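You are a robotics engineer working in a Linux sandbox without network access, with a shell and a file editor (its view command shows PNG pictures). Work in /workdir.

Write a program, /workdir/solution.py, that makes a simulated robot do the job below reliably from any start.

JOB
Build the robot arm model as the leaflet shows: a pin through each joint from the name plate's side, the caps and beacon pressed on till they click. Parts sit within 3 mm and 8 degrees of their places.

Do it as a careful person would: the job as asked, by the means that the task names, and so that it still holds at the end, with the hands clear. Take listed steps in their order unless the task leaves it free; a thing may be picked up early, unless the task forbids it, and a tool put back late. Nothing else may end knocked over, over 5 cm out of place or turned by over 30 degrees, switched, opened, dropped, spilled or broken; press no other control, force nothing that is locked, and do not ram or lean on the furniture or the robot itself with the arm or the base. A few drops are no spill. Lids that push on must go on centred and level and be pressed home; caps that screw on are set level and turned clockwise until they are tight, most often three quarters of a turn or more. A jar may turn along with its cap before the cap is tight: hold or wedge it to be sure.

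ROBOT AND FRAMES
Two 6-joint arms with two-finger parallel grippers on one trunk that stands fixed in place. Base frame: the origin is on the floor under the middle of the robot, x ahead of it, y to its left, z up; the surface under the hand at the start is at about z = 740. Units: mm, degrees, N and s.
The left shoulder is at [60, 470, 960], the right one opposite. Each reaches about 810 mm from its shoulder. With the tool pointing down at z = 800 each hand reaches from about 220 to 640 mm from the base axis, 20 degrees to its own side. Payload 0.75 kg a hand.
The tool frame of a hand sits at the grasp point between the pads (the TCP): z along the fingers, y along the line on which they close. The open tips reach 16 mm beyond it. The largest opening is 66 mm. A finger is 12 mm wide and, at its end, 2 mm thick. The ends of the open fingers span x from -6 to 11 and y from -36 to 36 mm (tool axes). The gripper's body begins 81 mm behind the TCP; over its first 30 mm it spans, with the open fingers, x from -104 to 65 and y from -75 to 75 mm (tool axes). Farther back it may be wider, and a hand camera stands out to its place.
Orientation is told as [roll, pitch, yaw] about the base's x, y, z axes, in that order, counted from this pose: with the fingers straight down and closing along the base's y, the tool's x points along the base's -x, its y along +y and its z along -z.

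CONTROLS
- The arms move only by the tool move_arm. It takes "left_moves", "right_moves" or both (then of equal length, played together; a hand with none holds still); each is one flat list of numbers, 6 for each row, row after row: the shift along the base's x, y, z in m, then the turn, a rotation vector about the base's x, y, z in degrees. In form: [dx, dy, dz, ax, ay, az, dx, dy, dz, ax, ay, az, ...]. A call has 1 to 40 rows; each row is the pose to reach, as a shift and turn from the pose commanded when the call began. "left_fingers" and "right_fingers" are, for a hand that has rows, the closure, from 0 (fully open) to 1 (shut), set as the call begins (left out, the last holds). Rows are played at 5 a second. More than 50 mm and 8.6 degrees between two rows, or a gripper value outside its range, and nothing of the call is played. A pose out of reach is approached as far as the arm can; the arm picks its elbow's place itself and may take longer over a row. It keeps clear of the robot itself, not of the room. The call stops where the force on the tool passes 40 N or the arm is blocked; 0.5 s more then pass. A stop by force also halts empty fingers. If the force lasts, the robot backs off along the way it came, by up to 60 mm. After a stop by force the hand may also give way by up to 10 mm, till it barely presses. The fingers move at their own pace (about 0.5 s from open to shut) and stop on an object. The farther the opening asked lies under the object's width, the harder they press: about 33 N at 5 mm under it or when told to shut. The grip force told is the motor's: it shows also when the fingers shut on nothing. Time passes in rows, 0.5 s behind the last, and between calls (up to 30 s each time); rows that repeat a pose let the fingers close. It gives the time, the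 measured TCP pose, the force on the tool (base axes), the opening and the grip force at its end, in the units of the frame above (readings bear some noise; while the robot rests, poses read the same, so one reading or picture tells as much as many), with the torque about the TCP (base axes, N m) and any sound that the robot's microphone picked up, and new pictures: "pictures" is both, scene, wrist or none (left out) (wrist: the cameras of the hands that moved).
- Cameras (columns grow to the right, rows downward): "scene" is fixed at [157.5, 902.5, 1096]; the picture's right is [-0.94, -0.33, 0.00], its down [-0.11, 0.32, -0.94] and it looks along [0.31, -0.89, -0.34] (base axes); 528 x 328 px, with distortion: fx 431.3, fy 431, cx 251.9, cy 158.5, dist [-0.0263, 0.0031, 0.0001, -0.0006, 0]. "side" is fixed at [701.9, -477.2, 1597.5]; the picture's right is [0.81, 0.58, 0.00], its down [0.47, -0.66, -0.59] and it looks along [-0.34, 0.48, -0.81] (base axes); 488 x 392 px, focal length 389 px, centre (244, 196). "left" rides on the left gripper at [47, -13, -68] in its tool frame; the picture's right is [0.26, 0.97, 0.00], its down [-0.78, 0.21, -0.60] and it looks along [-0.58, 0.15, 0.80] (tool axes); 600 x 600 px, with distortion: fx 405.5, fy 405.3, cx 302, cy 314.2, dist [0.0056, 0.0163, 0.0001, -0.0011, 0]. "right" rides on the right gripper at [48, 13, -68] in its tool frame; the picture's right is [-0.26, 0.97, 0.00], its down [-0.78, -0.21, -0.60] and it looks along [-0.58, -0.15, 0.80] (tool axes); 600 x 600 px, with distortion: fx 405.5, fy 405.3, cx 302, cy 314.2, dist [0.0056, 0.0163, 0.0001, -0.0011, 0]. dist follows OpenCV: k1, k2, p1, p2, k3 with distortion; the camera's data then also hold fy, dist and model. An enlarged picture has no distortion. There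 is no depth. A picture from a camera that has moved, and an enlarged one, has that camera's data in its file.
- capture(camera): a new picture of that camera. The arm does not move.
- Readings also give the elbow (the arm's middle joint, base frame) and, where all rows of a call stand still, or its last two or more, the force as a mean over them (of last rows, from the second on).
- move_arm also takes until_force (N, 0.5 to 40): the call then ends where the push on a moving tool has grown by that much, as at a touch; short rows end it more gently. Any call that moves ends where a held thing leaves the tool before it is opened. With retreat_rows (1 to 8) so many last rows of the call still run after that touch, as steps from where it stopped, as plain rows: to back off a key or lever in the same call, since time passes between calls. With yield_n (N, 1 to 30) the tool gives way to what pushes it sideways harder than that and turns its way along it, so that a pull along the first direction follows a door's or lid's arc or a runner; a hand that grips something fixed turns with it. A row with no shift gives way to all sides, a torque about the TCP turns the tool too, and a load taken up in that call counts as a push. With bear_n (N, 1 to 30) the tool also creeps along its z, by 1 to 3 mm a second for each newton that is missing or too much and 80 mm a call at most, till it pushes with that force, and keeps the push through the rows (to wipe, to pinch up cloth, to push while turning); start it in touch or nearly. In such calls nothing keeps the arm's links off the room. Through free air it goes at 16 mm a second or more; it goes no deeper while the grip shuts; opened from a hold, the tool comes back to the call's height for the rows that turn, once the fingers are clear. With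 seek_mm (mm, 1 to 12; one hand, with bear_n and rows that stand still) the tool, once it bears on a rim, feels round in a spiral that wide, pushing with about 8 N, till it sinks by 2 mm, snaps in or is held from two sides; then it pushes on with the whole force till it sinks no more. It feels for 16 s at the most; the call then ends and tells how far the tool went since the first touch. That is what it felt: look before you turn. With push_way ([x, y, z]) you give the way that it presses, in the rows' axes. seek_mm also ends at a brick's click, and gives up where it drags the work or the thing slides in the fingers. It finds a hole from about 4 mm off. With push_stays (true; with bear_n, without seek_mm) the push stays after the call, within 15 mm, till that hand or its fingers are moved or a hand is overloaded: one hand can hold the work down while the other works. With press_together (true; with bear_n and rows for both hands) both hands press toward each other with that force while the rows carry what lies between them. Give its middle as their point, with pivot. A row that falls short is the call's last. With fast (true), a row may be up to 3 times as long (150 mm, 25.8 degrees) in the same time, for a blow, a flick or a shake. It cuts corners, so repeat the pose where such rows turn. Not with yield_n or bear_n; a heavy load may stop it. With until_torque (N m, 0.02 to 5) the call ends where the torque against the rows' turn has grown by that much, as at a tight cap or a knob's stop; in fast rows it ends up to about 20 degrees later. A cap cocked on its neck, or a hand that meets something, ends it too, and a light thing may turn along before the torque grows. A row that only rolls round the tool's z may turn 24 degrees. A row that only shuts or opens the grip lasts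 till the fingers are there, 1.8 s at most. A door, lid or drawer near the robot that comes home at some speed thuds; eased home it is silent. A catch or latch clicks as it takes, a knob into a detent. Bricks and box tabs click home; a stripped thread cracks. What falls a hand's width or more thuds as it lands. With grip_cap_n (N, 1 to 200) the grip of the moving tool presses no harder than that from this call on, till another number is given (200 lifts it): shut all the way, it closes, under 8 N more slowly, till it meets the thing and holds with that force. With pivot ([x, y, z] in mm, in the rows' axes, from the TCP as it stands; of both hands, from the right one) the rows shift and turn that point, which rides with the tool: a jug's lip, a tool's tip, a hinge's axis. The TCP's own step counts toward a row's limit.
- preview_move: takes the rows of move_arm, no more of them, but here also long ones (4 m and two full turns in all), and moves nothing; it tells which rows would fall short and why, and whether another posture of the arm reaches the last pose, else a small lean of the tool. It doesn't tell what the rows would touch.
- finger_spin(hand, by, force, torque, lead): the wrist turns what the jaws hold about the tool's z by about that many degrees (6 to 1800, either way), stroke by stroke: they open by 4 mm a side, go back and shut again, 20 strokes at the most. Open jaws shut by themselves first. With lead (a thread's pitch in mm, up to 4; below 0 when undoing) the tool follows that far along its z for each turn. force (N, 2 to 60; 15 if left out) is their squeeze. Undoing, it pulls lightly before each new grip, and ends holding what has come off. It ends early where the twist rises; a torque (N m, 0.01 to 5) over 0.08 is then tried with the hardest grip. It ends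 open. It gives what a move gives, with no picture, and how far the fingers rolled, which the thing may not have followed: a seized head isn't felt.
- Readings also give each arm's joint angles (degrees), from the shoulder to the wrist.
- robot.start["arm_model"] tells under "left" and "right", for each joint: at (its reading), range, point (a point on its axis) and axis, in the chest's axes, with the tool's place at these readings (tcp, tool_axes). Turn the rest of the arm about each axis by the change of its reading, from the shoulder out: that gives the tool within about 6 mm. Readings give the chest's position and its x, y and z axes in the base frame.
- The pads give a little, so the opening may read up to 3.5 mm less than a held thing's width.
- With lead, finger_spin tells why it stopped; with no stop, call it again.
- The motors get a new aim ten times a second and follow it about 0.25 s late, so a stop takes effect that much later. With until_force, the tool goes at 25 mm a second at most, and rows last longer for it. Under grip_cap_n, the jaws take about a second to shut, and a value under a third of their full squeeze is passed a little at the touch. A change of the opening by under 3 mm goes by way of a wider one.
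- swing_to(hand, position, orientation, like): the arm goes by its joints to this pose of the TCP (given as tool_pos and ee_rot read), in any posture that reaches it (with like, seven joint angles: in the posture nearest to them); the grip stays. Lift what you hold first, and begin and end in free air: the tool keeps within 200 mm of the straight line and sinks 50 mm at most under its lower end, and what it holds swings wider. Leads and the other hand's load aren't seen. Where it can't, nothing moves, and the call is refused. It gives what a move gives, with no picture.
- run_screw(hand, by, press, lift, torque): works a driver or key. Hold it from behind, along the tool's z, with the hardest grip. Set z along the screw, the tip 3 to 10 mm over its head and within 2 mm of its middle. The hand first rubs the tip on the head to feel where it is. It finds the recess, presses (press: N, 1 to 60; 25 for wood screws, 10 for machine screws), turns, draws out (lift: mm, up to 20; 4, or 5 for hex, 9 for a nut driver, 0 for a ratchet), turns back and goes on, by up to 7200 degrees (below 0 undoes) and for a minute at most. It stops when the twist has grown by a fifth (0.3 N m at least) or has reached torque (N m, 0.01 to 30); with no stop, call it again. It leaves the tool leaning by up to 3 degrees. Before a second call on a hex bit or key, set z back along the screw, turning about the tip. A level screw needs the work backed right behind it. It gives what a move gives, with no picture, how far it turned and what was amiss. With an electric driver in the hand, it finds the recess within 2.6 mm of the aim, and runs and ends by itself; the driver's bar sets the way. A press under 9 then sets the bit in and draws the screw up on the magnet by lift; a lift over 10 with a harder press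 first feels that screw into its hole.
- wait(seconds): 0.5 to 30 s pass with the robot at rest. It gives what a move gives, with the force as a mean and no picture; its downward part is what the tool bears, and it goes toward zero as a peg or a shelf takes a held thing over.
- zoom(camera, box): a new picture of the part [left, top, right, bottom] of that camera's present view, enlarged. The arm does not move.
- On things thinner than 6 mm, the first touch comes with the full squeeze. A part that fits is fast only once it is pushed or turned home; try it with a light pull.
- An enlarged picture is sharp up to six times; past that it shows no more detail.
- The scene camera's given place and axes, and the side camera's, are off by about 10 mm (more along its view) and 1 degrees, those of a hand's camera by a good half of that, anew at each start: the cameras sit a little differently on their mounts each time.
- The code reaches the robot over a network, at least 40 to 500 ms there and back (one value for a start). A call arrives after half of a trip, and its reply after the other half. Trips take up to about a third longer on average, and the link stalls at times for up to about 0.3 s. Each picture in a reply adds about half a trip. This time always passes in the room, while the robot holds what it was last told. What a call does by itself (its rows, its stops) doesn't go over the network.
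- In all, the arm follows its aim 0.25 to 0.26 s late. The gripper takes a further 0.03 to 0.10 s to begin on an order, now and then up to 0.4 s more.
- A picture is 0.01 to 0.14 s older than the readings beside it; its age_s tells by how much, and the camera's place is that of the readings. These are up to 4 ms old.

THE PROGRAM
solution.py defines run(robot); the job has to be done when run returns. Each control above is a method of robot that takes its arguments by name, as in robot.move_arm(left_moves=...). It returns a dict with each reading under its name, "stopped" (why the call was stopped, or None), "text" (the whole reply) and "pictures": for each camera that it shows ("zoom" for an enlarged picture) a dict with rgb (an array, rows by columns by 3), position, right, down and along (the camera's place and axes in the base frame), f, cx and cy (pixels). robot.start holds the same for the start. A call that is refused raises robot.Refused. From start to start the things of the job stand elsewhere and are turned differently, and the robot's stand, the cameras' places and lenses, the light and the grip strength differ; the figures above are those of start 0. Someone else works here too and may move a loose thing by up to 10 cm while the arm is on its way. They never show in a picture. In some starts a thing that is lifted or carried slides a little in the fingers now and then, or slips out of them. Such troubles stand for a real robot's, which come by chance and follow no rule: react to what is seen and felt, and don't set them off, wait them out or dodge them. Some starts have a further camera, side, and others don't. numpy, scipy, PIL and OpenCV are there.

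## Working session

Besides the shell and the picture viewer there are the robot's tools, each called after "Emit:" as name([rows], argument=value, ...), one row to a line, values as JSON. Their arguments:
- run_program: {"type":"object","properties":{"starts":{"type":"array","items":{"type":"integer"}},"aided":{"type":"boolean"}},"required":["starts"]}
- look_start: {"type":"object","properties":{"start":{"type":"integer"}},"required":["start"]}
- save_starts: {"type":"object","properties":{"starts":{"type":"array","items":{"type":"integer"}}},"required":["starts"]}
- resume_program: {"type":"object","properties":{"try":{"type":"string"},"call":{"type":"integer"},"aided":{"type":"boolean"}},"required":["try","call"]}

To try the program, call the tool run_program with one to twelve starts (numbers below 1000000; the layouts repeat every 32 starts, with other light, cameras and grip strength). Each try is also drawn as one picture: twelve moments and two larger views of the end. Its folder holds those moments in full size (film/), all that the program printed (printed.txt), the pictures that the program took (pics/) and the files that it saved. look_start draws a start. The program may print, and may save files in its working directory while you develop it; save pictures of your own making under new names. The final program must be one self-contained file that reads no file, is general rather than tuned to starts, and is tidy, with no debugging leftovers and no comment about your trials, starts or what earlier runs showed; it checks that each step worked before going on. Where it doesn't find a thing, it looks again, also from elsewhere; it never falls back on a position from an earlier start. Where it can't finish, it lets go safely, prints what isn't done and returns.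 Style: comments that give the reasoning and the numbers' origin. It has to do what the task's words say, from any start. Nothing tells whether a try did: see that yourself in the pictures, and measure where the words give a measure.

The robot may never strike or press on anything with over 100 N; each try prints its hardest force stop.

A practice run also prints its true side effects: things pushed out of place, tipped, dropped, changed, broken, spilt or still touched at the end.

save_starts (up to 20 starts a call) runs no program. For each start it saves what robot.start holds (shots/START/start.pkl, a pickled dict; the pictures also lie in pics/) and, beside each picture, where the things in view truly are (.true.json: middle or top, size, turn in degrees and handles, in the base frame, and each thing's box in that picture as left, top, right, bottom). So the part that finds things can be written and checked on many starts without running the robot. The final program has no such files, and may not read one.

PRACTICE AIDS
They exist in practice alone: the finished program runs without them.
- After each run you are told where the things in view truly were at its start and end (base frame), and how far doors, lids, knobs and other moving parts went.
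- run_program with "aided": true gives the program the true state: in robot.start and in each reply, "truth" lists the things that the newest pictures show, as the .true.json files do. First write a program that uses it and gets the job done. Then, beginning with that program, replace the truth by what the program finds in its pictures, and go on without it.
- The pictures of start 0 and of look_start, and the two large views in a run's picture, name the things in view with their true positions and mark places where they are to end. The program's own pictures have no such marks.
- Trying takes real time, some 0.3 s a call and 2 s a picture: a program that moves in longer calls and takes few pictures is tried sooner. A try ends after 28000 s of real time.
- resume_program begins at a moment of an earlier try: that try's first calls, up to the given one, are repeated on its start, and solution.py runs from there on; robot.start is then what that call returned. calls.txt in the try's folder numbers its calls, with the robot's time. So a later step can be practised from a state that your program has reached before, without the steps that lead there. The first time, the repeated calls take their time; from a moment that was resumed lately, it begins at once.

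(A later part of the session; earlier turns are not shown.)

```bash
cd /workdir && cat src/d_see.py
```

```text
from c_arm import *


# ----------------------------------------------------------------------------
# Seeing.  Colour tells roughly where a thing is; its pose comes from fitting
# the edges of its shape to the steps in a picture.
# ----------------------------------------------------------------------------

SIZE = 600   # pixels a side, of a hand camera's picture and of an enlarged one
# Ranges of hue (degrees), saturation and value (percent), sampled from pictures after the cast is taken out.  The first
# is all that a surface may look like in shade, glare and the table's glow; the others are what plainly marks it out.
COLOURS = {
    "green": [((60, 180), (15, 100), (4, 100)), ((120, 175), (42, 100), (6, 100))],
    "mint": [((90, 200), (5, 75), (10, 100)), ((105, 185), (9, 45), (25, 100))],
    "yellow": [((26, 68), (48, 100), (12, 100)), ((39, 68), (52, 100), (20, 100))],
    "orange": [((5, 45), (47, 100), (10, 100)), ((10, 42), (66, 100), (16, 100))],
    "red": [((0, 18), (35, 100), (8, 100)), ((340, 360), (50, 100), (14, 100)), ((0, 10), (50, 100), (14, 100))],
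    "blue": [((190, 250), (18, 100), (5, 100)), ((200, 240), (50, 100), (12, 100))],
    "cream": [((15, 80), (0, 50), (15, 100)), ((34, 80), (4, 45), (22, 100)), ((0, 360), (0, 26), (90, 100))],
    "slate": [((0, 360), (0, 25), (0, 85)), ((190, 250), (13, 50), (8, 90))],
    "grey": [((0, 360), (0, 15), (8, 100)), ((0, 360), (0, 8), (20, 93)), ((170, 320), (0, 15), (20, 97))],
    "steel": [((0, 360), (0, 42), (15, 100)), ((0, 360), (0, 16), (20, 100))],
    "paper": [((0, 360), (0, 25), (30, 100)), ((0, 360), (0, 17), (42, 100))],
    "black": [((0, 360), (0, 35), (0, 40)), ((0, 360), (0, 100), (0, 14)), ((0, 360), (0, 30), (0, 30))],
}
TABLE_COLOUR = np.array([147.0, 120.0, 99.0])   # the table's median over many pictures
CELL = 4.0   # mm, of a map of the table
RANDOM = np.random.default_rng(0)


def sample(image, uv):
    uv = uv.astype(np.float32)
    return cv2.remap(image, uv[..., 0], uv[..., 1], cv2.INTER_LINEAR, borderMode=cv2.BORDER_REPLICATE)


def drawn_from(covariance, count):
    """Random steps with this covariance; the first is no step at all."""
    values, vectors = np.linalg.eigh(covariance)
    return np.vstack([0 * values, RANDOM.normal(size=(count - 1, len(values))) * np.sqrt(np.abs(values)) @ vectors.T])


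class Fit:
    """A thing's pose in a camera's frame, how well its edges match there (0 to 1), and how firmly they fix it."""

    def __init__(self, where, score=0.0, firmness=None):
        self.pose, self.score, self.firmness = where, score, firmness


class Picture:
    """A picture from a hand camera.  Poses in here are in the camera's frame."""

    def __init__(self, arm, shot):
        self.arm, self.reading = arm, arm.reading
        self.f, self.centre = shot["f"], np.array([shot["cx"], shot["cy"]]) - 0.5
        rgb = cv2.GaussianBlur(shot["rgb"].astype(np.float32), (0, 0), 0.8)
        if arm.white is None:
            hue, saturation, value = cv2.cvtColor(rgb, cv2.COLOR_RGB2HSV).transpose(2, 0, 1)
            wood = np.median(rgb[(hue > 8) & (hue < 48) & (saturation > 0.14) & (saturation < 0.6) & (value > 60)], axis=0)
            arm.white = (TABLE_COLOUR / wood / np.mean(TABLE_COLOUR / wood)).astype(np.float32)
        self.rgb = cv2.convertScaleAbs(rgb * arm.white)
        self.hsv = cv2.cvtColor(self.rgb, cv2.COLOR_RGB2HSV_FULL)
        self.clear = np.ones((SIZE, SIZE), np.uint8)   # where the view is not blocked by a hand
        self.clear[:3], self.clear[-3:], self.clear[:, :3], self.clear[:, -3:] = 0, 0, 0, 0

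    @property
    def pose(self):
        return self.arm.tool_at(self.reading + self.arm.offsets) @ self.arm.mount

    def expects(self, thing):
        return inv(self.arm.mount) @ thing.local if thing.parent is self.arm else inv(self.pose) @ thing.pose

    def project(self, points):
        return points[..., :2] / np.maximum(points[..., 2:], 5) * self.f + self.centre

    def blank(self, mask, solids, T, margin):
        """Clears the mask where the solids show, and `margin` pixels round them."""
        for solid in solids:
            points = apply(T, solid)
            if points[:, 2].min() > 5:
                outline = cv2.convexHull(np.round(self.project(points)).astype(np.int32))
                cv2.fillConvexPoly(mask, outline, 0)
                cv2.polylines(mask, [outline], True, 0, int(2 * margin) + 1)

    def blank_hands(self, other):
        self.blank(self.clear, fingers_at(self.arm.width), inv(self.arm.mount), 2 + self.f / 300)
        self.blank(self.clear, fingers_at(other.width) + [box(*spans) for *spans, _ in HAND_BODY], inv(self.pose) @ other.tool, self.f / 200)

    def coloured(self, thing):
        """Per pixel: 255 where it plainly has the thing's colour, 96 where it may have."""
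        mask = np.zeros((SIZE, SIZE), np.uint8)
        for name in thing.colours:
            for k, ranges in enumerate(COLOURS[name]):
                low, high = np.round(np.transpose(ranges) * (255 / 360, 2.55, 2.55))
                mask |= cv2.inRange(self.hsv, tuple(low), tuple(high)) & (255 if k else 96)
        return mask

    def edges(self, thing, T, others=None, most=260):
        """A thing's edge samples: their points, pixels, normals there (outward on outlines) and which are outlines.

        With `others` given, those hidden by these things or by the fingers or beyond the picture are left out.
        """
        shape = thing.shape
        index, outline = shape.visible_edges(inv(T)[:3, 3])
        points = apply(T, shape.edge[index])
        shown = points[:, 2] > 12
        if others is not None and len(index):
            shown &= sample(self.clear, self.project(points)[None])[0] > 0
            nearer = points - 1.5 * unit(points)   # so that what a thing rests on does not hide it
            for other, where in others:
                shown[shown] = ~other.shape.hides(inv(where)[:3, 3], apply(inv(where), nearer[shown]), 0.2)
        keep = np.flatnonzero(shown)
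        keep = keep[np.linspace(0, len(keep) - 1, min(most, len(keep))).astype(int)]
        index, outline, points = index[keep], outline[keep], points[keep]
        normal = np.cross(points, shape.edge_way[index] @ T[:3, :3].T)
        normal *= np.where((normal * ((shape.face1 + shape.face2)[index] @ T[:3, :3].T)).sum(1) < 0, -1, 1)[:, None]
        return points, self.project(points), unit(normal[:, :2]), outline, shown.mean() if len(shown) else 0.0

    def slopes(self, T, points, normal):
        """How far (pixels) each edge sample moves along its normal for steps of the thing in its own axes."""
        push = self.f * np.c_[normal, -(normal * points[:, :2]).sum(1) / points[:, 2]] / points[:, 2:]
        return np.c_[push @ T[:3, :3], np.radians(np.cross(points - T[:3, 3], push)) @ T[:3, :3]]

    def steps_across(self, colour, uv, normal, outline, reach):
        """The four likeliest steps in the picture across each edge sample: their offsets and strengths."""
        k = np.arange(-reach - 3, reach + 4)
        line = uv[:, None] + normal[:, None] * k[:, None]
        aside = 1.5 * (normal[:, ::-1] * (1, -1))[:, None]
        left, middle, right = (sample(self.rgb, line + s * aside).astype(np.float32) for s in (-1, 0, 1))
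        profile = (left + middle + right) / 3
        rise = norm(profile[:, 3:-1] - profile[:, 1:-3])
        before, here, after = rise[:, :-2], rise[:, 1:-1], rise[:, 2:]
        peak = (here >= before) & (here > after) & (here > 0.8 * norm(right - left)[:, 3:-3]) & (sample(self.clear, line)[:, 3:-3] > 0)
        grain = 3 + 0.03 * profile[:, 3:-3].max(2)
        own = np.minimum(0.3 + sample(colour, line) / 200, 1)
        inside, outside = np.maximum(own[:, :-6], own[:, 1:-5]), own[:, 6:]
        strength = peak * here ** 2 / (here ** 2 + grain ** 2) * inside * np.where(outline[:, None], 1 - 0.4 * (outside == 1), 0.43 + 0.57 * outside)
        offset = k[3:-3] + np.clip(0.5 * (before - after) / np.minimum(before - 2 * here + after, -1e-3), -0.5, 0.5)
        best = np.argsort(-strength * (1 - 0.3 * np.abs(offset) / reach), axis=1)[:, :4]
        return np.take_along_axis(offset, best, 1), np.take_along_axis(strength, best, 1)

    def fit(self, thing, T, expected, doubt, reach, others):
        """Draws a pose onto the edges found within `reach` pixels, weighed against the expected pose and its doubt."""
        colour = self.coloured(thing)
        scale = self.f / max(apply(T, thing.shape.middle)[2], 40)
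        fine = math.hypot(0.9, 0.2 * scale)   # a right edge lies within a pixel and the 0.2 mm that a shape may be off
        # Blur and glare swell or shrink an outline, that of steel most, which would pass for distance: a seventh unknown.
        trust = np.diag(np.full(7, ((0.7 if "steel" in thing.colours else 3) / fine) ** 2))
        trust[:6, :6] = np.linalg.inv(doubt)
        for stage, span in enumerate(np.geomspace(max(reach, 3 * fine), 3 * fine, 3)):
            points, uv, normal, outline, share = self.edges(thing, T, others)
            if len(points) < 12:
                return Fit(T)
            offset, strength = self.steps_across(colour, uv, normal, outline, int(span) + 1)
            J, away = np.c_[self.slopes(T, points, normal), outline], np.r_[own_step(expected, T), 0]
            # Samples of one edge err together, so that a whole shape counts like some forty free ones.
            worth = np.where(outline, 1.0, 0.3)
            worth *= 40 * share / worth.sum()
            # Parallel edges make false fits, so the first stage sets out from several poses at once.
            steps = drawn_from(np.linalg.inv(trust + J.T @ J / len(J) * (4 / span) ** 2), 1 if stage else 16)
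            for blur in np.geomspace(max(span / 3.5, fine), max(span / 10, fine), 6):
                match = strength * np.exp(-0.5 * ((offset - (steps @ J.T)[..., None]) / blur) ** 2)
                weight = match / (match.sum(2, keepdims=True) + 0.2) * worth[:, None] / blur ** 2
                firmness = (J.T * weight.sum(2)[:, None]) @ J
                steps = np.linalg.solve(firmness + trust, ((weight * offset).sum(2) @ J - trust @ away)[..., None])[..., 0]
            scores = match.max(2) @ worth / worth.sum() - 0.003 * (((away + steps) @ trust) * (away + steps)).sum(1)
            best = scores.argmax()
            T = stepped(T, steps[best, :6])
        F = firmness[best]
        return Fit(T, scores[best], F[:6, :6] - np.outer(F[6, :6], F[6, :6]) / (F[6, 6] + trust[6, 6]))

    def search(self, thing, poses, reach):
        """Slides each pose over a small copy of the picture by up to `reach` pixels; returns them, best match first."""
        middle = apply(poses[0], thing.shape.middle)
        centre, scale = self.project(middle), min(1.5, 32 * middle[2] / (self.f * thing.shape.radius))
        r = int(reach * scale) + 1
        half = r + 48
        grid = centre + np.stack(np.meshgrid(*[np.arange(-half, half + 1) / scale] * 2), -1)
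        image = np.sqrt(sample(cv2.GaussianBlur(self.rgb, (0, 0), 0.45 / scale), grid).astype(np.float32) + 4) * 16
        dx, dy = cv2.Sobel(image, -1, 1, 0), cv2.Sobel(image, -1, 0, 1)
        edge = cv2.Canny(dx.astype(np.int16), dy.astype(np.int16), 18, 30, L2gradient=True) > 0
        facing = 0.5 * np.arctan2(2 * (dx * dy).sum(2), (dx * dx - dy * dy).sum(2))
        colour, clear = cv2.GaussianBlur(self.coloured(thing), (0, 0), 0.7 / scale), sample(self.clear, grid) > 0
        maps = []
        for a in np.arange(16) * math.pi / 8:
            far = cv2.distanceTransform((~(edge & clear & (np.abs(np.cos(facing - a)) > 0.92))).astype(np.uint8), cv2.DIST_L2, 3)
            inside = sample(colour, grid - np.array([math.cos(a), math.sin(a)]) * 2 / scale)
            maps.append(np.where(clear, np.clip(1.15 - far / 2.6, 0, 1) * np.minimum(60 + 1.5 * inside, 255), 90).astype(np.uint8))
        windows = np.lib.stride_tricks.sliding_window_view(np.array(maps), (2 * r + 1, 2 * r + 1), axis=(1, 2))
        found = []
        for T in poses:
            T = turned_about(T, turn_onto(apply(T, thing.shape.middle), middle), np.zeros(3))
            _, uv, normal, outline, _ = self.edges(thing, T, most=130)
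            u, v = np.clip(np.round((uv - centre) * scale) + 48, 0, 96).astype(int).T
            bins = np.round(np.arctan2(normal[:, 1], normal[:, 0]) * 8 / math.pi).astype(int) % 16
            hits = windows[bins, v, u]
            total = hits.sum(0, dtype=np.int32) + hits[outline].sum(0, dtype=np.int32)
            at = centre + (np.array(np.unravel_index(total.argmax(), total.shape))[::-1] - r) / scale
            way = np.r_[(at - self.centre) / self.f, 1]
            found.append((total.max() / (1 + len(u) + outline.sum()), moved(T, way * middle[2] - middle)))
        return [T for _, T in sorted(found, key=lambda f: -f[0])]


class Belief:
    """One Kalman filter for the poses of all things, the arms' joint offsets and the cameras' places on the hands.

    Every thing fitted in a picture thus also calibrates the arm that took it, and what a hand holds, what it
    aims at and the hand itself end up right relative to each other, which is all that a fit needs.
    """

    log=[]#DEV
    # Right fits score 0.5 to 0.9 and chance fits up to 0.25, or 0.45 when many places are tried.
    LIKELY, SURE = 0.33, 0.45

    def __init__(self, kit, arms):
        self.things = kit.things
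        members = kit.things + [m for arm in arms for m in (arm, (arm, "usual"), (arm, "mount"), arm.jaws)]
        self.slot = {member: slice(6 * k, 6 * k + 6) for k, member in enumerate(members)}
        self.P = np.zeros((6 * len(members),) * 2)
        self.posture = {arm: np.full(6, 1e4) for arm in arms}
        for arm in arms:
            self.put(arm.jaws, arm, arm.tool, 0.1, 0.05)
            self.doubt_calibration(arm)

    def reset(self, member, covariance):
        s = self.slot[member]
        self.P[s], self.P[:, s] = 0, 0
        self.P[s, s] = covariance

    def doubt_calibration(self, arm):
        self.reset((arm, "usual"), np.diag([0.8, 0.7, 0.9, 3, 1.8, 4]) ** 2)
        self.reset((arm, "mount"), np.diag([4, 4, 5, 0.7, 0.7, 0.7]) ** 2)

    def put(self, thing, parent, where, mm, degrees, frame=None):
        """Sets a thing's pose anew, with a doubt as for `shake`."""
        thing.parent, thing.local = parent, inv(parent.pose) @ where if parent else where
        self.reset(thing, 0)
        self.shake(thing, mm, degrees, frame)

    def shake(self, thing, mm, degrees, frame=None):
        """Allows that a thing has moved so much, along and about a frame's axes (else the robot's, at its middle)."""
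        frame = pose(p=thing.middle) if frame is None else frame
        spread = lever(inv(thing.pose) @ frame) * np.r_[np.broadcast_to(mm, 3), np.broadcast_to(degrees, 3)]
        self.P[self.slot[thing], self.slot[thing]] += spread @ spread.T

    def loosen(self, root):
        """After a touch the model may have slid on the table, and its parts may lean as far as their play lets them."""
        self.shake(root, (1, 1, 0), (0, 0, 0.7))
        for part in sorted(self.things, key=lambda t: len(t.chain)):
            if part.mate and part.parent is part.mate and root in part.chain:
                sideways = abs(part.seat[2, 2]) < 0.5   # nothing draws a pin or a cap home
                self.put(part, part.mate, part.goal @ shift(z=max(part.short, 0) * sideways), (0.3, 0.3, 1.5 if sideways else 0.3), 1.6,
                         part.goal @ shift(*part.tip + part.depth / 2 * Z))

    def visit(self, arm, reading):
        """A tenth of a degree of each offset changes with posture: what is known of that part fades as the arm moves."""
        keep = math.exp(-norm(reading - self.posture[arm]) / 40)
        self.posture[arm] = reading
        now, usual = self.slot[arm], self.slot[arm, "usual"]
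        arm.offsets = keep * arm.offsets + (1 - keep) * arm.usual
        self.P[now] = keep * self.P[now] + (1 - keep) * self.P[usual]
        self.P[:, now] = keep * self.P[:, now] + (1 - keep) * self.P[:, usual]
        self.P[now, now] += (1 - keep ** 2) * 0.13 ** 2 * np.eye(6)

    def levers(self, picture, thing):
        """How the thing's pose in the picture changes with each number in the filter."""
        arm, seen = picture.arm, picture.expects(thing)
        G = np.zeros((6, len(self.P)))
        G[:, self.slot[thing]], G[:, self.slot[arm, "mount"]] = np.eye(6), -lever(inv(seen))
        if thing.parent is not arm:
            back = inv(thing.pose)
            for link in thing.chain[1:]:
                G[:, self.slot[link]] = lever(back @ link.pose) @ (link.own_steps(link.q) if isinstance(link, Arm) else np.eye(6))
            G[:, self.slot[arm]] = -lever(inv(arm.mount @ seen)) @ arm.own_steps(picture.reading + arm.offsets)
        return G

    def correct(self, change):
        for member, s in self.slot.items():
            if isinstance(member, Arm):
                member.offsets, member.usual = member.offsets + change[s], member.usual + change[self.slot[member, "usual"]]
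                member.mount = stepped(member.mount, change[self.slot[member, "mount"]])
            elif isinstance(member, Thing) and member.known:
                member.local = stepped(member.local, change[s])

    def learn(self, picture, thing, fit):
        for _ in range(2):   # large corrections are not quite linear
            G = self.levers(picture, thing)
            shared = self.P @ G.T
            self.correct(shared @ np.linalg.solve(G @ shared, own_step(picture.expects(thing), fit.pose)))
        self.P -= shared @ np.linalg.solve(np.eye(6) + fit.firmness @ G @ shared, fit.firmness) @ shared.T
        self.P = (self.P + self.P.T) / 2

    def in_the_way(self, picture, thing, where):
        """The other things that may hide part of this one, with their poses."""
        middle, near = apply(where, thing.shape.middle), []
        for other in self.things:
            if other.known and other is not thing and thing is not picture.arm.jaws:
                T = picture.expects(other)
                centre = apply(T, other.shape.middle)
                share = np.clip(centre @ middle / (middle @ middle), 0, 1)
                if norm(centre - share * middle) < other.shape.radius + thing.shape.radius:
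                    near.append((other, T))
        return near

    def share_shown(self, picture, thing):
        where = picture.expects(thing)
        middle = apply(where, thing.shape.middle)
        size = picture.f * thing.shape.radius / max(middle[2], 5)
        if middle[2] < 15 or np.abs(picture.project(middle) - SIZE / 2).max() > SIZE / 2 + size:
            return 0.0
        return picture.edges(thing, where, self.in_the_way(picture, thing, where))[4]

    def match(self, picture, thing, start=None):
        """The best fit of a thing in a picture, within what is in doubt."""
        expected, G = picture.expects(thing), self.levers(picture, thing)
        doubt, others = G @ self.P @ G.T, self.in_the_way(picture, thing, expected)
        points, _, normal, _, _ = picture.edges(thing, expected, [])
        if not len(points):
            return Fit(expected)
        J = picture.slopes(expected, points, normal)
        reach = 3 * math.sqrt(np.quantile(((J @ doubt) * J).sum(1), 0.8))
        near = 6 + 0.15 * min(picture.f * thing.shape.radius / points[:, 2].mean(), 200)
        starts = [expected if start is None else start]
        if reach > near and start is None:
            starts += picture.search(thing, [stepped(expected, s) for s in drawn_from(doubt, 30)], min(reach, 200))[:3]
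        return max((picture.fit(thing, T, expected, doubt, min(reach, near), others) for T in starts), key=lambda f: f.score)

    def observe(self, picture, thing, least=0.3, enough=SURE):
        """Looks for a thing where it should be, and learns from it.  Returns the score, None if too little shows."""
        self.visit(picture.arm, picture.reading)
        if self.share_shown(picture, thing) < least:
            return None
        fit = self.match(picture, thing)
        if fit.score > enough:
            self.learn(picture, thing, fit)
        return fit.score

    def colour_map(self, thing, pictures, height):
        """Points over the table, and how often each shows a thing's colour where no known thing accounts for it."""
        grid = np.stack(np.broadcast_arrays(np.arange(185, 900, CELL)[:, None], np.arange(-590, 550, CELL), height), -1)
        votes, views = np.zeros((2,) + grid.shape[:2], np.float32)
        for picture in pictures:
            free, colour = picture.clear.copy(), picture.coloured(thing)
            for other in self.things:
                if other.known and other is not thing:
                    where = picture.expects(other)
                    margin = 2 * picture.f / max(norm(where[:3, 3]), 50)
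                    if other.mate or "paper" in other.colours:
                        picture.blank(free, other.shape.solids, where, margin)
                    else:   # parts may lie on a tray or on the base
                        beside = np.full_like(colour, 255)
                        picture.blank(beside, other.shape.solids, where, margin)
                        colour &= beside | ~picture.coloured(other)
            uv = picture.project(apply(inv(picture.pose), grid))
            shown = sample(free, uv)
            views += shown
            votes += shown * (sample(colour, uv) > 127)
        return grid, votes / (views + 0.5)

    def find_leaflet(self, leaflet, pictures):
        """Its top is lost against the wall, but its foot is a step from wood to paper of known length."""
        grid, paper = self.colour_map(leaflet, pictures, TABLE)
        cells = np.stack(np.meshgrid(*[np.arange(-250, 251, CELL)] * 2, indexing="ij"), -1)
        matches = {}
        for yaw in range(-50, 51, 2):
            back, aside = np.moveaxis(cells @ rot(Z, yaw)[:2, :2], -1, 0)
            near = (np.abs(back) < 20) & (np.abs(aside) < 245)
            sheet = near & (back > 0) & (np.abs(aside) < 212)
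            matches[yaw] = cv2.filter2D(paper, -1, sheet / sheet.sum() - (near & ~sheet) / (near & ~sheet).sum())
        yaw = max(matches, key=lambda a: matches[a].max())
        if matches[yaw].max() > 0.3:
            self.put(leaflet, None, pose(rot(Z, yaw), grid.reshape(-1, 3)[matches[yaw].argmax()]), 4, 1)
        return leaflet.known

    def spots(self, thing, pictures):
        """Where a thing may lie, by its colour; likeliest first."""
        grid, share = self.colour_map(thing, pictures, apply(thing.lying(thing.rests[0], (0, 0)), thing.shape.middle)[2])
        radius = thing.shape.radius / CELL
        # A thing stands out from what is round it: a wide patch of its colour counts for little.
        share = cv2.GaussianBlur(share, (0, 0), 0.4 * radius) - 0.8 * cv2.GaussianBlur(share, (0, 0), 1.2 * radius)
        share[:2], share[-2:], share[:, :2], share[:, -2:] = 1, 1, 1, 1   # walls and floor peak at the border
        peaks = (share == cv2.dilate(share, np.ones((int(radius) | 3,) * 2))) & (share > 0.01) & (share < 1)
        return grid[peaks][np.argsort(-share[peaks])]

    def guesses(self, thing, picture, spot, mm, degrees):
        """Fits of a thing near a spot on the table, in each way that it can lie."""
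        self.visit(picture.arm, picture.reading)
        camera = picture.pose
        eye, size = camera[:3, 3], picture.f * thing.shape.radius / max(apply(inv(camera), spot)[2], 50)
        for rest in thing.rests:
            same = sum(angle(rest @ T[:3, :3] @ rest.T @ Z, Z) < 1 for T in thing.twins)
            poses = [thing.lying(rot(Z, yaw) @ rest, spot) for yaw in np.arange(0, 360 / same, 10)]
            for T in camera @ picture.search(thing, inv(camera) @ poses, 0.8 * size + 4)[:3]:
                ray = apply(T, thing.shape.middle) - eye
                middle = eye + ray * (apply(poses[0], thing.shape.middle) - eye)[2] / ray[2]
                self.put(thing, None, thing.lying(T[:3, :3], middle), (15, 15, mm), (degrees, degrees, 15))
                yield self.match(picture, thing, picture.expects(thing))

    def find(self, thing, pictures, mm=4, degrees=7, enough=SURE):
        """Looks for a thing all over the table, allowing it so much height and tilt.  Returns its score, 0 if it is not found."""
        best, before = (enough, None, None), (thing.parent, thing.local)
        for spot in self.spots(thing, pictures)[:6]:
            self.put(thing, None, thing.lying(thing.rests[0], spot), 0, 0)
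            around = spot + np.c_[arc(thing.shape.radius), np.zeros(36)] * [[[0.5]], [[0.9]]]
            worth = {p: sample(p.clear, p.project(apply(inv(p.pose), around))).mean() ** 3 * self.share_shown(p, thing)
                     * p.f / norm(p.pose[:3, 3] - spot) for p in pictures}
            views = [p for p in sorted(worth, key=worth.get)[:-4:-1] if worth[p] > 0.3 * max(worth.values())]
            for fit in sorted(self.guesses(thing, views[0], spot, mm, degrees), key=lambda f: -f.score)[:3] if views else ():
                if fit.score > best[0] - 0.1:
                    self.put(thing, None, views[0].pose @ fit.pose, 2.5, 3)
                    score = np.mean([fit.score] + [self.match(p, thing).score for p in views[1:]])
                    score *= min(1, 0.5 + self.share_shown(views[0], thing))
                    self.log.append((thing.name,spot,views[0],fit,score))#DEV
                    best = max(best, (score, thing.pose, views), key=lambda b: b[0])
            if best[0] > 0.72:
                break
        self.score = best[0]#DEV
        _, where, views = best
        if not views:
            thing.parent, thing.local = before
        elif thing.mate:
            self.put(thing, None, where, 3, 4)
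        else:   # the base and the trays lie flat, which tells the arms where the table is
            self.put(thing, None, thing.lying(rot(Z, heading(where[:, 0])), apply(where, thing.shape.middle)), (30, 30, 0.1), (0.05, 0.05, 6))
        for picture in views or ():
            self.observe(picture, thing)
        if views and thing.mate:
            self.settle(thing)
        return best[0] if views else 0.0

    def settle(self, thing):
        """A part with nothing else near it lies on the table, which tells its height and tilt better than pictures do."""
        R = thing.pose[:3, :3]
        up = max((R @ twin[:3, :3] @ rest[2] for rest in thing.rests for twin in thing.twins), key=lambda v: v[2])
        flat = thing.lying(turn_onto(up, Z) @ R, thing.middle)
        edges = apply(flat, thing.shape.edge)
        if max(gap(flat, thing.pose)) < 12 and all(t.shape.distance(apply(inv(t.pose), edges), 9).min() > 3
                                                   for t in self.things if t.known and t is not thing):
            self.put(thing, None, flat, (3, 3, 0.5), (1, 1, 4))

    def find_anyhow(self, thing, pictures):
        """A part that does not lie plainly on the table may lie on another."""
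        score = self.find(thing, pictures)
        return thing.mate and score < 0.62 and self.find(thing, pictures, 12, 16, max(score + 0.04, self.SURE)) or score
```

```bash
cd /workdir && sed -n 1,250p src/e_plan.py
```

```text
from d_see import *


# ----------------------------------------------------------------------------
# Planning: which hand takes a part, how, and by what way.
# ----------------------------------------------------------------------------

def packed(xs, ys, zs, radius):
    """Balls (x, y, z, radius) that fill a box, corners included."""
    spans = [np.linspace(a + 0.6 * radius, b - 0.6 * radius, math.ceil((b - a) / radius / 1.3)) for a, b in (xs, ys, zs)]
    return np.array([(*centre, radius) for centre in itertools.product(*spans)])


KNUCKLE = (-28, 26), (8, 38), (-81, -48)   # what joins a finger to its rail


def finger_balls():
    balls = list(packed(*KNUCKLE, 12))
    for share in np.linspace(0, 1, 14) ** 1.3:
        a, b, d, c = FINGER[:4] + (FINGER[4:] - FINGER[:4]) * share
        for p, q in ((a, b), (b, c), (c, d), (d, a)):
            balls += [(*point, 2 * share) for point in np.linspace(p, q, int(norm(q - p) / (3 + 5 * share)) + 1, endpoint=False)]
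    return np.array(balls)


BODY_BALLS = np.vstack([packed(*block) for block in HAND_BODY])
FINGER_BALLS = finger_balls()
STAND_OFF = 70.0   # from this far back along its fingers a hand has a good view of what it is to grip
HUNG = 2.5         # pins and caps are let go this far short of their seats, and squeezed home together
# Where the base's middle is best put (x, y, heading), and how far off that may be.  By the arms' reach, only there can
# the right hand, which alone gets at the pins and caps, work on both sides of the model while the left one helps.
WORK_PLACE, WORK_LEEWAY = np.array([372, -10, -100]), np.array([35, 35, 15])
SPARE = 15.0       # the fingers open this much wider than what they are to grip


@functools.lru_cache(32)
def hand_balls(width):
    return np.vstack([BODY_BALLS] + [(FINGER_BALLS + (0, width / 2, 0, 0)) * (1, s, 1, 1) for s in (1, -1)])


@functools.cache
def hand_shape(width, opening):
    """All that a hand takes up while its fingers move between two widths."""
    swept = [np.vstack([(solid + (0, w / 2, 0)) * (1, s, 1) for w in (width, opening)]) for solid in (FINGER, box(*KNUCKLE)) for s in (1, -1)]
    return Shape(swept + [box(*spans) for *spans, _ in HAND_BODY], spacing=100)


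def skin(thing):
    """A thing's edges as balls."""
    points = thing.shape.edge[::max(1, len(thing.shape.edge) // 250)]
    return np.c_[points, np.zeros(len(points))]


def carried(poses, balls):
    """The balls at each of the poses."""
    poses = np.asarray(poses)
    centres = balls[:, :3] @ np.swapaxes(poses[..., :3, :3], -1, -2) + poses[..., None, :3, 3]
    return np.concatenate([centres, np.broadcast_to(balls[:, 3:], centres.shape[:-1] + (1,))], -1)


def facing(arm, eye, target, roll=0.0):
    """The tool pose that has the camera at `eye` and the target in the free part of its picture, above the fingertips."""
    R = rot(Z, heading(eye - arm.shoulder) + roll) @ np.diag([-1.0, 1, -1])
    R = turn_onto(R @ (-0.23, 0.06 * arm.side, 1), target - eye) @ R
    return pose(R, eye - R @ arm.design_mount[:3, 3])


class Grasp:
    """The tool's pose in a thing's frame, the width between the pads, and how much wider than that the thing may prove."""

    def __init__(self, tool, width, cost=0.0, slack=0.0):
        self.tool, self.width, self.cost, self.slack = tool, width, cost, slack
        self.opening = min(width + SPARE + slack, OPEN)

    def clears(self, thing):
        """Whether nothing but the pads touches the thing."""
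        balls = np.vstack([carried(self.tool, hand_balls(min(self.width + 1.5 + 1.5 * self.slack, OPEN - 2))),
                           carried(self.tool @ shift(z=-20), hand_balls(self.opening))])
        return (thing.shape.distance(balls[:, :3], 31) > balls[:, 3]).all()

    def coming(self, tool):
        return carried([tool @ shift(z=-back) for back in (0, 12, 30, STAND_OFF)], hand_balls(self.opening))


@functools.cache
def grasps(thing):
    """All ways to grip a thing squarely at its holds.  The very tips of the fingers hold least well."""
    found, turns = [], range(0, 360, 5 if len(thing.shape.solids) == 1 or thing.round else 10)
    for (point, line, width, cost), way, turn, reach in itertools.product(thing.holds, (1, -1)[:2 - thing.round], turns, (5, 9, 13, 15)):
        R = turn_onto(Y, way * line) @ rot(Y, turn)
        found.append(Grasp(pose(R, point - R @ (PAD, 0, reach)), width, cost + (reach / 13) ** 4))
    return [grasp for grasp in found if grasp.clears(thing)]


def rough_grasps(thing):
    """Ways to grip a thing askew, good enough to fetch it from where no hand gets at it squarely."""
    up = thing.pose[2, :3]
    found = [Grasp(turned_about(twin @ g.tool, rot(up, turn), apply(twin @ g.tool, (PAD, 0, 9))), g.width, g.cost + abs(turn) / 4, 12)
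             for g in grasps(thing) for twin in thing.twins[:2] for turn in (-33, -22, -11, 11, 22, 33) if (twin @ g.tool)[:3, 2] @ up < -0.3]
    return [grasp for grasp in found if grasp.clears(thing)]


def pinches(top, bottom):
    """Grasps along a pin's axis between two heights."""
    R = turn_onto(Y, Z)
    return [Grasp(pose(R @ rot(Z, turn), (0, 0, (top + bottom) / 2)) @ shift(-PAD - 1, 0, -reach), top - bottom + 2, reach / 5)
            for turn in (0, 180) for reach in (5, 11)]


def pokes(top):
    """Poses in which the fingertips, a little apart, touch the end of a round thing."""
    found = []
    for lean in range(-60, 61, 15):
        R = rot(Y, 180 + lean)
        tips = FINGER[:4:2] @ R.T
        found.append(Grasp(pose(R, (-tips[:, 0].mean(), 0, top - tips[:, 2].min())), 8 - SPARE, abs(lean) / 45))
    return found


class Station:
    """A pose, in the room or on a mate, in which a thing is picked up or let go, and the straight way by which it leaves or comes."""

    def __init__(self, local, away=50 * Z, mate=None):
        self.local, self.local_away, self.mate = local, away, mate

    @property
    def pose(self):
        return self.mate.pose @ self.local if self.mate else self.local

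    @property
    def away(self):
        return self.mate.pose[:3, :3] @ self.local_away if self.mate else self.local_away


class Leg:
    """One carry: an arm and its grasp, the tool's poses at both ends, and the station where it ends (None: the other hand)."""

    def __init__(self, arm, grasp, first, last=None, station=None):
        self.arm, self.grasp, self.first, self.last, self.station = arm, grasp, first, last, station


class Planner:
    def __init__(self, kit, arms):
        self.kit, self.arms = kit, arms
        self.base_path = []   # poses through which the base has yet to slide

    def others(self, *ignored):
        """All that is in the way, but for these things and what they carry."""
        return [t for t in self.kit.things if t.known and not any(link in ignored for link in t.chain)]

    def room(self, balls, things, enough=20.0):
        """The least distance of each set of balls from the table, the walls, the robot's platform and the things."""
        points, radius = balls[..., :3].reshape(-1, 3), balls[..., 3].ravel()
        x, y, z = points.T
        far = np.minimum.reduce([z - TABLE, 915 - x, y + 605, np.maximum(x - 178, z - 842), radius + enough])
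        for thing in things:
            near = np.flatnonzero(((points - thing.middle) ** 2).sum(1) < (thing.shape.radius + radius + enough) ** 2)
            if len(near):
                inside = apply(inv(thing.pose), points[near])
                far[near] = np.minimum(far[near], thing.shape.distance(inside, enough + radius[near].max()))
        return (far - radius).reshape(balls.shape[:-1]).min(-1)

    def arm_balls(self, arm, path, width):
        """Forearm, hand and load of an arm along a path of joint angles."""
        elbow, wrist, tools = arm.frames(path)
        balls = np.vstack([BODY_BALLS, hand_balls(width)[len(BODY_BALLS)::3]] + ([carried(arm.held.local, skin(arm.held)[::3])] if arm.held else []))
        link = np.stack([np.c_[wrist + (elbow - wrist) * share, np.full(len(path), 45.0)] for share in np.linspace(0, 1, 7)], 1)
        return np.concatenate([carried(tools, balls), link], 1)

    def arm_room(self, arm, path, width, elbow_room=0.0):
        balls = self.arm_balls(arm, path, width)
        other = self.arms[arm is self.arms[0]]
        theirs = self.arm_balls(other, other.q[None], other.width)[0]
        apart = [(cdist(ours[:, :3], theirs[:, :3]) - ours[:, 3:] - theirs[:, 3]).min() for ours in balls]
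        return np.minimum(self.room(balls, self.others(*self.arms)), np.array(apart) - elbow_room)

    def route(self, arm, goal, width):
        """Joint angles by which an arm gets to a pose, clear of everything.  Tipping the shoulder back lifts the hand."""
        start, (end, awkward) = arm.q, arm.joints_for(goal, 4)
        if np.isinf(awkward):
            raise Trouble(f"the {arm.name} arm does not reach there")
        ends = self.arm_room(arm, np.array([start, end]), width)
        places = arm.tool_at([start, end])[:, :3, 3]

        @functools.cache
        def free(a, b, room=18):
            path = np.linspace(a, b, int(np.abs(np.subtract(b, a)) @ (10, 10, 7, 3, 4, 2) / 22) + 2)
            away = cdist(arm.tool_at(path)[:, :3, 3], places)
            return (self.arm_room(arm, path, width) > np.minimum((ends - 1 + room / 180 * away).min(1), room)).all()

        def lifted(q, by, drawn_in):
            return np.clip(q + by * np.array([0, -1 - drawn_in, 1.4 * drawn_in, 0, 0, 0]), LOWEST, HIGHEST) if by else q

        behind, awkward = arm.joints_for(goal @ shift(z=-50))
        for near, drawn_in in itertools.product([end, behind] if awkward < np.inf else [end], (0, 0.7)):
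            for a, b in sorted(itertools.product((0, 6, 13, 22, 34), repeat=2), key=sum):
                corners = [tuple(q) for q in (start, lifted(start, a, drawn_in), lifted(near, b, drawn_in), near, end)]
                if all(p == q or free(p, q) for p, q in zip(corners, corners[1:])):
                    return np.array(list(dict.fromkeys(corners)))
        # Else ways are grown at random from both ends till two of them meet.
        trees = [[tuple(start)]], [[tuple(end)]]
        for k in range(500):
            aim = lifted(RANDOM.normal((start, end)[RANDOM.integers(2)], 25), 25, 0)
            way = min(trees[k % 2], key=lambda w: norm(aim - w[-1]))
            new = tuple(way[-1] + unit(aim - way[-1]) * RANDOM.uniform(4, 20))
            if free(way[-1], new, 13):
                trees[k % 2].append(way + [new])
                out, back = (min(tree, key=lambda w: norm(np.subtract(new, w[-1]))) for tree in trees)
                if free(out[-1], back[-1], 13):
                    return np.array(out + back[::-1])
        raise Trouble(f"the {arm.name} arm finds no free way there")

    def viewpoint(self, point, distance, arms, things=(), unlike=()):
        """An arm and a pose from which it sees what these things have round a point, and not from where `unlike` look."""
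        choices = []
        for bearing, height in itertools.product(range(0, 360, 20), (15, 30, 45, 60, 75)):
            way = rot(Z, bearing) @ rot(Y, -height) @ X
            eye = point + distance * way
            for arm in arms:
                tools = np.array([facing(arm, eye, point, roll) for roll in range(-90, 91, 30)])
                joints, awkward = arm.joints_for(tools)
                costs = awkward + norm(joints - arm.q) / 100 + sum(4 * (way @ unit(other - point)) ** 4 for other in unlike)
                costs += 0 if things else 4 * (1 - way[2]) ** 1.5
                choices += [(costs[k], arm, joints[k], eye) for k in np.argsort(costs)[:2] if costs[k] < np.inf]
        best = np.inf, None, None
        for cost, arm, q, eye in sorted(choices, key=lambda c: c[0]):
            if cost < best[0] and self.arm_room(arm, q[None], OPEN, 60)[0] > 18:
                cost += sum(8 * self.share_hidden(thing, point, eye, arm) for thing in things)
                best = min(best, (cost, arm, arm.tool_at(q)), key=lambda b: b[0])
        if not best[1]:
            raise Trouble("no hand gets a view of the place")
        return best[1:]

    def share_hidden(self, thing, point, eye, arm):
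        """How much of a thing's edges near a point the other hand and the other things hide from an arm's eye."""
        edges = apply(thing.pose, thing.shape.edge[thing.shape.visible_edges(apply(inv(thing.pose), eye))[0]])
        edges = edges[np.argsort(norm(edges - point))[:160:4]]
        other = self.arms[arm is self.arms[0]]
        balls, rays = self.arm_balls(other, other.q[None], other.width)[0], unit(edges - eye)
        ahead = np.clip(rays @ (balls[:, :3] - eye).T, 0, norm(edges - eye)[:, None] + 200)
        hidden = (norm(eye + rays[:, None] * ahead[..., None] - balls[:, :3]) < balls[:, 3] + 4 * (balls[:, 3] > 0)).any(1)
        for t in self.kit.things:
            if t.known and t is not thing and norm(t.middle - point) < t.shape.radius + 120:
                hidden |= t.shape.hides(apply(inv(t.pose), eye), apply(inv(t.pose), edges - 2 * rays))
        return hidden.mean()

    def effort(self, arm, tools, away):
        """How awkward it is to work at (arrays of) tool poses, to come there and to leave."""
        lifted = tools.copy()
        lifted[..., :3, 3] += away
```

```bash
cd /workdir && sed -n 251,485p src/e_plan.py
```

```text
        lean = np.degrees(np.arccos(np.clip(-tools[..., 2, 2], -1, 1)))
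        return sum(arm.joints_for(T)[1] for T in (tools, lifted, tools @ shift(z=-STAND_OFF))) / 2 + (lean / 45) ** 2

    def tightness(self, thing, tool, grasp, away):
        """What it costs to have so little room round the hand as it comes, grips and leaves (inf: it would touch)."""
        leaving = carried([moved(tool, away * share) for share in (0, 0.3, 0.6, 1)], hand_balls(grasp.width + 1))
        room = self.room(np.concatenate([grasp.coming(tool), leaving]), [t for t in self.others() if t is not thing], 5).min()
        return (5 - room) ** 2 / 12 if room > 0.8 else np.inf

    def free_stations(self, thing, rests=None):
        """Poses in which a thing can be laid down on free parts of the table."""
        grid = np.array(list(itertools.product(range(250, 680, 25), range(-450, 451, 25), [TABLE + 3])))
        things = self.others(thing)
        taken = np.vstack([carried(t.pose, skin(t)) for t in things] + [carried(T, skin(self.kit.base)) for T in self.base_path])[:, :2]
        free = cKDTree(taken).query(grid[:, :2])[0] > max(thing.shape.radius + 8, 40)
        for t in things:
            free &= t.shape.distance(apply(inv(t.pose), grid)) > 0
        grid = grid[free]
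        # Where both arms reach, and where each works best.
        wanted = [(400, 0), (520, 0), (300, 170), (300, -170), (430, 330), (430, -330)]
        spots = {tuple(grid[norm(grid[:, :2] - spot).argmin()]) for spot in wanted if len(grid)}
        yaws = range(0, 360, 360 if thing.round else 20)
        return [Station(thing.lying(rot(Z, yaw) @ rest, spot)) for spot in spots for rest in rests or thing.rests[:thing.steady] for yaw in yaws]

    def reach_costs(self, thing, stations, options):
        """The tool's poses in a thing's frame, by twin and grasp, and their costs by station, arm, twin and grasp."""
        own = thing.twins[:, None] @ np.array([g.tool for g in options])
        lowest = np.vstack([BODY_BALLS, np.c_[np.vstack(fingers_at(OPEN / 2)), np.zeros(16)]])
        cost = np.full((len(stations), 2) + own.shape[:2], np.inf, np.float32)
        # A hand should see the point where its part meets the mate; its camera takes in 36 degrees to each side.
        tips = [np.linalg.inv(own @ arm.design_mount) @ np.r_[thing.tip - 10 * Z, 1] for arm in self.arms]
        blind = [np.clip(np.degrees(np.arctan2(np.abs(p[..., :2]).max(-1), p[..., 2])) - 30, 0, 20) / 4 for p in tips]
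        for s, station in enumerate(stations):
            tools = station.pose @ own
            clear = (tools[..., 2, :3] @ lowest[:, :3].T - lowest[:, 3]).min(-1) + tools[..., 2, 3] > TABLE - 1
            for a, arm in enumerate(self.arms):
                cost[s, a][clear] = self.effort(arm, tools[clear], station.away) + bool(station.mate) * blind[a][clear]
        return own, cost + np.array([g.cost / 2 for g in options], np.float32)

    def carry(self, thing, options, ends, stops=(), lift=50):
        """The best series of carries that takes a thing to one of the ends, laying it down at stops where need be.

        Reach is worked out for all grasps at all stations; room is checked only for those that the best series uses.
        """
        if not options:
            return [], np.inf
        stations = [Station(thing.pose, lift * Z), *stops, *ends]
        own, cost = self.reach_costs(thing, stations, options)
        checked = set()
        if thing.parent in self.arms:
            cost[0] = np.inf
            cost[0, self.arms.index(thing.parent), 0, 0], checked = 0, {(0, 0, 0)}
        least, first_end = cost.min(2), 1 + len(stops)
        for _ in range(1500):
            # What it costs to finish from each station, with no carry more, with one, with two and with three.
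            left = [np.where(np.arange(len(stations)) >= first_end, 0, np.inf).astype(np.float32)]
            for _ in range(3 if stops else 1):
                holding = (least + left[-1][:, None, None]).min(0)
                left.append(np.minimum(left[0], (least + holding).min((1, 2)) + 3))
            if np.isinf(left[-1][0]):
                break
            legs, s, sound = [], 0, True
            while s < first_end:
                total = least[s] + least + left[-2 - len(legs)][:, None, None]
                total[0] = np.inf
                after, a, g = np.unravel_index(total.argmin(), total.shape)
                tools = []
                for k in (s, after):
                    twin = cost[k, a, :, g].argmin()
                    tools.append(stations[k].pose @ own[twin, g])
                    if (k, twin, g) not in checked:
                        checked.add((k, twin, g))
                        cost[k, :, twin, g] += self.tightness(thing, tools[-1], options[g], stations[k].away)
                        least[k], sound = cost[k].min(1), False
                legs.append(Leg(self.arms[a], options[g], *tools, stations[after]))
                s = after
            if sound:
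                return legs, left[-1][0] - 3
        return [], np.inf

    def grips(self, thing, station, arm):
        """The ways in which an arm can hold a thing at a station: (cost, grasp, the tool's pose)."""
        options = grasps(thing)
        own, cost = self.reach_costs(thing, [station], options)
        tools, cost = station.pose @ own, cost[0, self.arms.index(arm)]
        found = [(cost[twin, g] + self.tightness(thing, tools[twin, g], options[g], station.away), options[g], tools[twin, g])
                 for g, twin in enumerate(cost.argmin(0)) if cost[twin, g] < 10]
        return [grip for grip in found if grip[0] < np.inf]

    def meeting(self, thing, tools):
        """A pose in free air in which both arms hold a thing at ease, given each one's tool in the thing's frame."""
        poses = np.tile(np.eye(4), (3000, 1, 1))
        poses[:, :3, :3] = Rotation.random(len(poses), RANDOM).as_matrix()
        poses[:, :3, 3] = RANDOM.uniform((300, -150, 930), (580, 150, 1130), (len(poses), 3))
        costs, joints = 0, {}
        for arm, tool in tools.items():
            both = poses[:, None] @ np.array([tool, tool @ shift(z=-STAND_OFF)])
            joints[arm], awkward = arm.joints_for(both)
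            costs = costs + awkward.sum(1) + both[:, 0, :3, 2] @ (0, 2 * arm.side, 1)   # each from its own side, and from above
        for k in np.argsort(costs)[:80]:
            balls = np.vstack([carried(poses[k], skin(thing)), *(np.vstack(self.arm_balls(arm, joints[arm][k], OPEN)) for arm in tools)])
            if costs[k] < 4 and self.room(balls, self.others(thing), 50) > 45:
                return poses[k]

    def hand_over(self, thing):
        """The best way to bring a part to its seat by passing it from hand to hand, which also turns it any way."""
        best, seat = ([], np.inf), self.seat(thing)
        for giver, taker in (self.arms, self.arms[::-1]):
            firsts = [(*grip, inv(thing.pose) @ grip[2]) for grip in self.grips(thing, Station(thing.pose), giver)]
            lasts = [(*grip, twin @ grip[1].tool) for grip in (self.grips(thing, seat, taker) if firsts else ())
                     for twin in thing.twins[::3 if thing.round else 1]]
            if not lasts:
                continue
            # Pairs whose hands and fingertips are far apart are the likeliest to keep clear of each other.
            hands, tips = (cdist(*([apply(grip[3], z * Z) for grip in side] for side in (firsts, lasts))) for z in (-100, 10))
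            costs = np.add.outer(*([grip[0] for grip in side] for side in (firsts, lasts))) + 4 * np.exp(-tips / 20) + (140 / hands.clip(1)) ** 4
            for i, j in zip(*np.unravel_index(np.argsort(costs, None)[:2500], costs.shape)):
                (_, first, picked, given), (_, last, seated, taken), cost = firsts[i], lasts[j], costs[i, j] + 3
                if cost > best[1] - 0.5:
                    break
                balls = np.vstack(last.coming(inv(given) @ taken)[::2])
                room = (hand_shape(first.width, first.opening).distance(balls[:, :3], 45) - balls[:, 3]).min()
                cost += max(12 - room, 0) ** 2 / 16
                if room > 3 and cost < best[1] - 0.5 and (T := self.meeting(thing, {giver: given, taker: taken})) is not None:
                    best = [Leg(giver, first, picked, T @ given), Leg(taker, last, T @ taken, seated, seat)], cost
        return best

    def seat(self, thing):
        short = HUNG * (thing in self.kit.pins + self.kit.caps)
        return Station(thing.seat @ shift(z=short), thing.seat[:3, 2] * (thing.depth + min(20, 4 + thing.depth + 3 * short)), thing.mate)

    def way_to_seat(self, thing):
        """Straight if that is easy, else by way of the table or of the other hand."""
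        ways = [self.carry(thing, grasps(thing), [self.seat(thing)])]
        if ways[0][1] > (14 if thing.parent else 8):   # what comes from a tray would roll or topple on the table
            legs, cost = self.carry(thing, grasps(thing), [self.seat(thing)], self.free_stations(thing))
            ways.append((legs, cost + 6 * bool(thing.parent)))
            if ways[1][1] > 8:
                ways.append(self.hand_over(thing))
        self.cost = [round(float(w[1]), 1) for w in ways]#DEV
        return min(ways, key=lambda way: way[1])[0]

    def way_aside(self, thing):
        stations = self.free_stations(thing)
        return self.carry(thing, grasps(thing), stations)[0] or self.carry(thing, rough_grasps(thing), stations)[0]

    def loose_parts(self, near):
        """The other parts that lie within a finger's breadth or two of this one, nearest first."""
        far = {t: cdist(*(carried(part.pose, skin(part))[:, :2] for part in (t, near))).min() for t in self.others(near) if t.mate and not t.parent}
        return sorted((t for t in far if far[t] < 28), key=far.get)

    def lying_on(self, thing):
        """The parts that would be lifted along with this one."""
        lifted = carried([moved(thing.pose, up * Z) for up in range(6, 50, 4)], skin(thing))
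        return [t for t in self.loose_parts(thing) if t.middle[2] > thing.middle[2] and self.room(lifted, [t]).min() < 0.5]

    def poke(self, thing, arms):
        """A pose in which a hand's fingertips stand against the top of a round thing."""
        options = pokes(thing.shape.high[2])
        tools = thing.pose @ thing.twins[:, None] @ np.array([g.tool for g in options])
        choices = []
        for arm in arms:
            joints, awkward = arm.joints_for(tools[:, :, None] @ np.array([shift(z=-6), shift(z=-STAND_OFF)]))
            # The camera sees most from above the fingers.
            costs = awkward.sum(2) + [g.cost for g in options] + tools[..., 2, 2] - tools[..., 2, 0]
            choices += [(costs[k, g], joints[k, g], Leg(arm, options[g], tools[k, g])) for k, g in np.argwhere(costs < np.inf)]
        for _, joints, leg in sorted(choices, key=lambda c: c[0]):
            if self.arm_room(leg.arm, joints, leg.grasp.opening, 35).min() > 2.5:
                return leg
        raise Trouble(f"no hand gets behind the {thing.name}")

    def base_way(self):
        """Poses through which to slide the base to near its best place, and the loose parts that lie in that way.

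        The way has two corners and an end, each (x, y, heading); it is improved by random trial on a map of the table.
        """
        base, things = self.kit.base, self.others(self.kit.base)
        x, y = np.mgrid[0:900:CELL, -600:600:CELL]
        fixed, loose = x - 195, np.zeros(x.shape, int)   # the distance from what has to stay; a bit for each loose part
        for k, thing in enumerate(things):
            free = np.ones(x.shape, np.uint8)
            for solid in thing.shape.solids:
                cv2.fillConvexPoly(free, cv2.convexHull(np.round((apply(thing.pose, solid)[:, 1::-1] + (600, 0)) / CELL).astype(np.int32)), 0)
            far = cv2.distanceTransform(free, cv2.DIST_L2, 5) * CELL
            if thing.mate and not thing.parent:
                loose |= (far < 16) << k
            else:
                fixed = np.minimum(fixed, far)
        centre = base.shape.middle * (1, 1, 0)
        rim = (base.shape.edge[base.shape.edge[:, 2] < 0.1] - centre)[::4] @ (1, 1j, 0)
        start = np.r_[base.middle[:2], heading(base.pose[:, 0])]

        def filled(ways):
            corners = np.concatenate([np.broadcast_to(start, ways[:, :1].shape), ways], 1)
            return np.linspace(corners[:, :-1], corners[:, 1:], 21, axis=2)[:, :, 1:].reshape(len(ways), -1, 3)

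        def judged(ways):
            path = filled(ways)
            swept = (path[..., :1] + 1j * (path[..., 1:2] + 600) + rim * np.exp(1j * np.radians(path[..., 2:]))) / CELL
            cells = np.clip(swept.real.round().astype(int), 0, len(x) - 1), np.clip(swept.imag.round().astype(int), 0, x.shape[1] - 1)
            room, hit = fixed[cells].min(2), np.bitwise_or.reduce(loose[cells], (1, 2))[:, None] >> np.arange(len(things)) & 1
            off = ways[:, -1] - WORK_PLACE
            off[:, 2] = (off[:, 2] + 180) % 360 - 180
            # The hand that sets the name plate needs this much room between the model and the robot's platform.
            cramped = np.clip(182 - ways[:, -1, 0] - (np.exp(1j * np.radians(ways[:, -1, 2:])) * (62 - 174j, -8 - 174j)).real.min(1), 0, None)
            place = ((off / WORK_LEEWAY) ** 2).sum(1) + (cramped / 3) ** 2 + np.exp(-room[:, -1] / 15) * 4
            way = norm(np.diff(path, axis=1) * (1, 1, 1.5)).sum(1) / 400 + (np.clip(12 - room, 0, None) ** 2 * 20 + np.exp(-room / 15) * 3).mean(1)
            return place + way + 1.5 * hit.sum(1), hit

        ways = np.array([np.linspace(start, WORK_PLACE + (0, 0, turn), 4)[1:] for turn in (0, 360)])
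        for spread in np.geomspace(70, 2, 24):
            tried = ways[RANDOM.integers(len(ways), size=300)] + RANDOM.normal(0, spread, (300, 3, 3)) * (RANDOM.random((300, 3, 3)) < 0.5)
            ways = np.vstack([ways, tried])
            ways = ways[np.argsort(judged(ways)[0])[:30]]
        path = np.array([pose(rot(Z, yaw), (px, py, TABLE)) @ shift(*-centre) for px, py, yaw in filled(ways[:1])[0]])
        return path, list(itertools.compress(things, judged(ways[:1])[1][0]))

    def drag(self, path):
        """The grip by which a hand takes the base farthest along a path, and through how many of its poses."""
        base, shoulder = self.kit.base, self.kit.shoulder
        handle = shoulder if shoulder.parent is base else base
        moves, choices, best = np.array([base.pose, *path]) @ inv(base.pose), [], (np.inf, None, 0)
        for arm, grasp in itertools.product(self.arms, grasps(handle)):
            effort = np.maximum.accumulate(self.effort(arm, moves @ handle.pose @ grasp.tool, 0 * Z))
            costs = (effort + grasp.cost)[1:] - 12 * np.arange(1, len(moves)) / len(path)
            choices.append((costs.min(), costs, arm, grasp))
        for least, costs, arm, grasp in sorted(choices, key=lambda c: c[0]):
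            tools = moves @ handle.pose @ grasp.tool
            if least < best[0] and least + (tight := self.tightness(handle, tools[0], grasp, 0 * Z)) < best[0]:
                clear = np.minimum.accumulate(self.room(carried(tools[1:], BODY_BALLS), self.others(base)) > 8)
                costs = np.where(clear, costs + tight, np.inf)
                best = min(best, (costs.min(), Leg(arm, grasp, tools[0]), costs.argmin() + 1), key=lambda b: b[0])
        if not best[1]:
            raise Trouble("no hand can slide the base")
        return handle, *best[1:]
```

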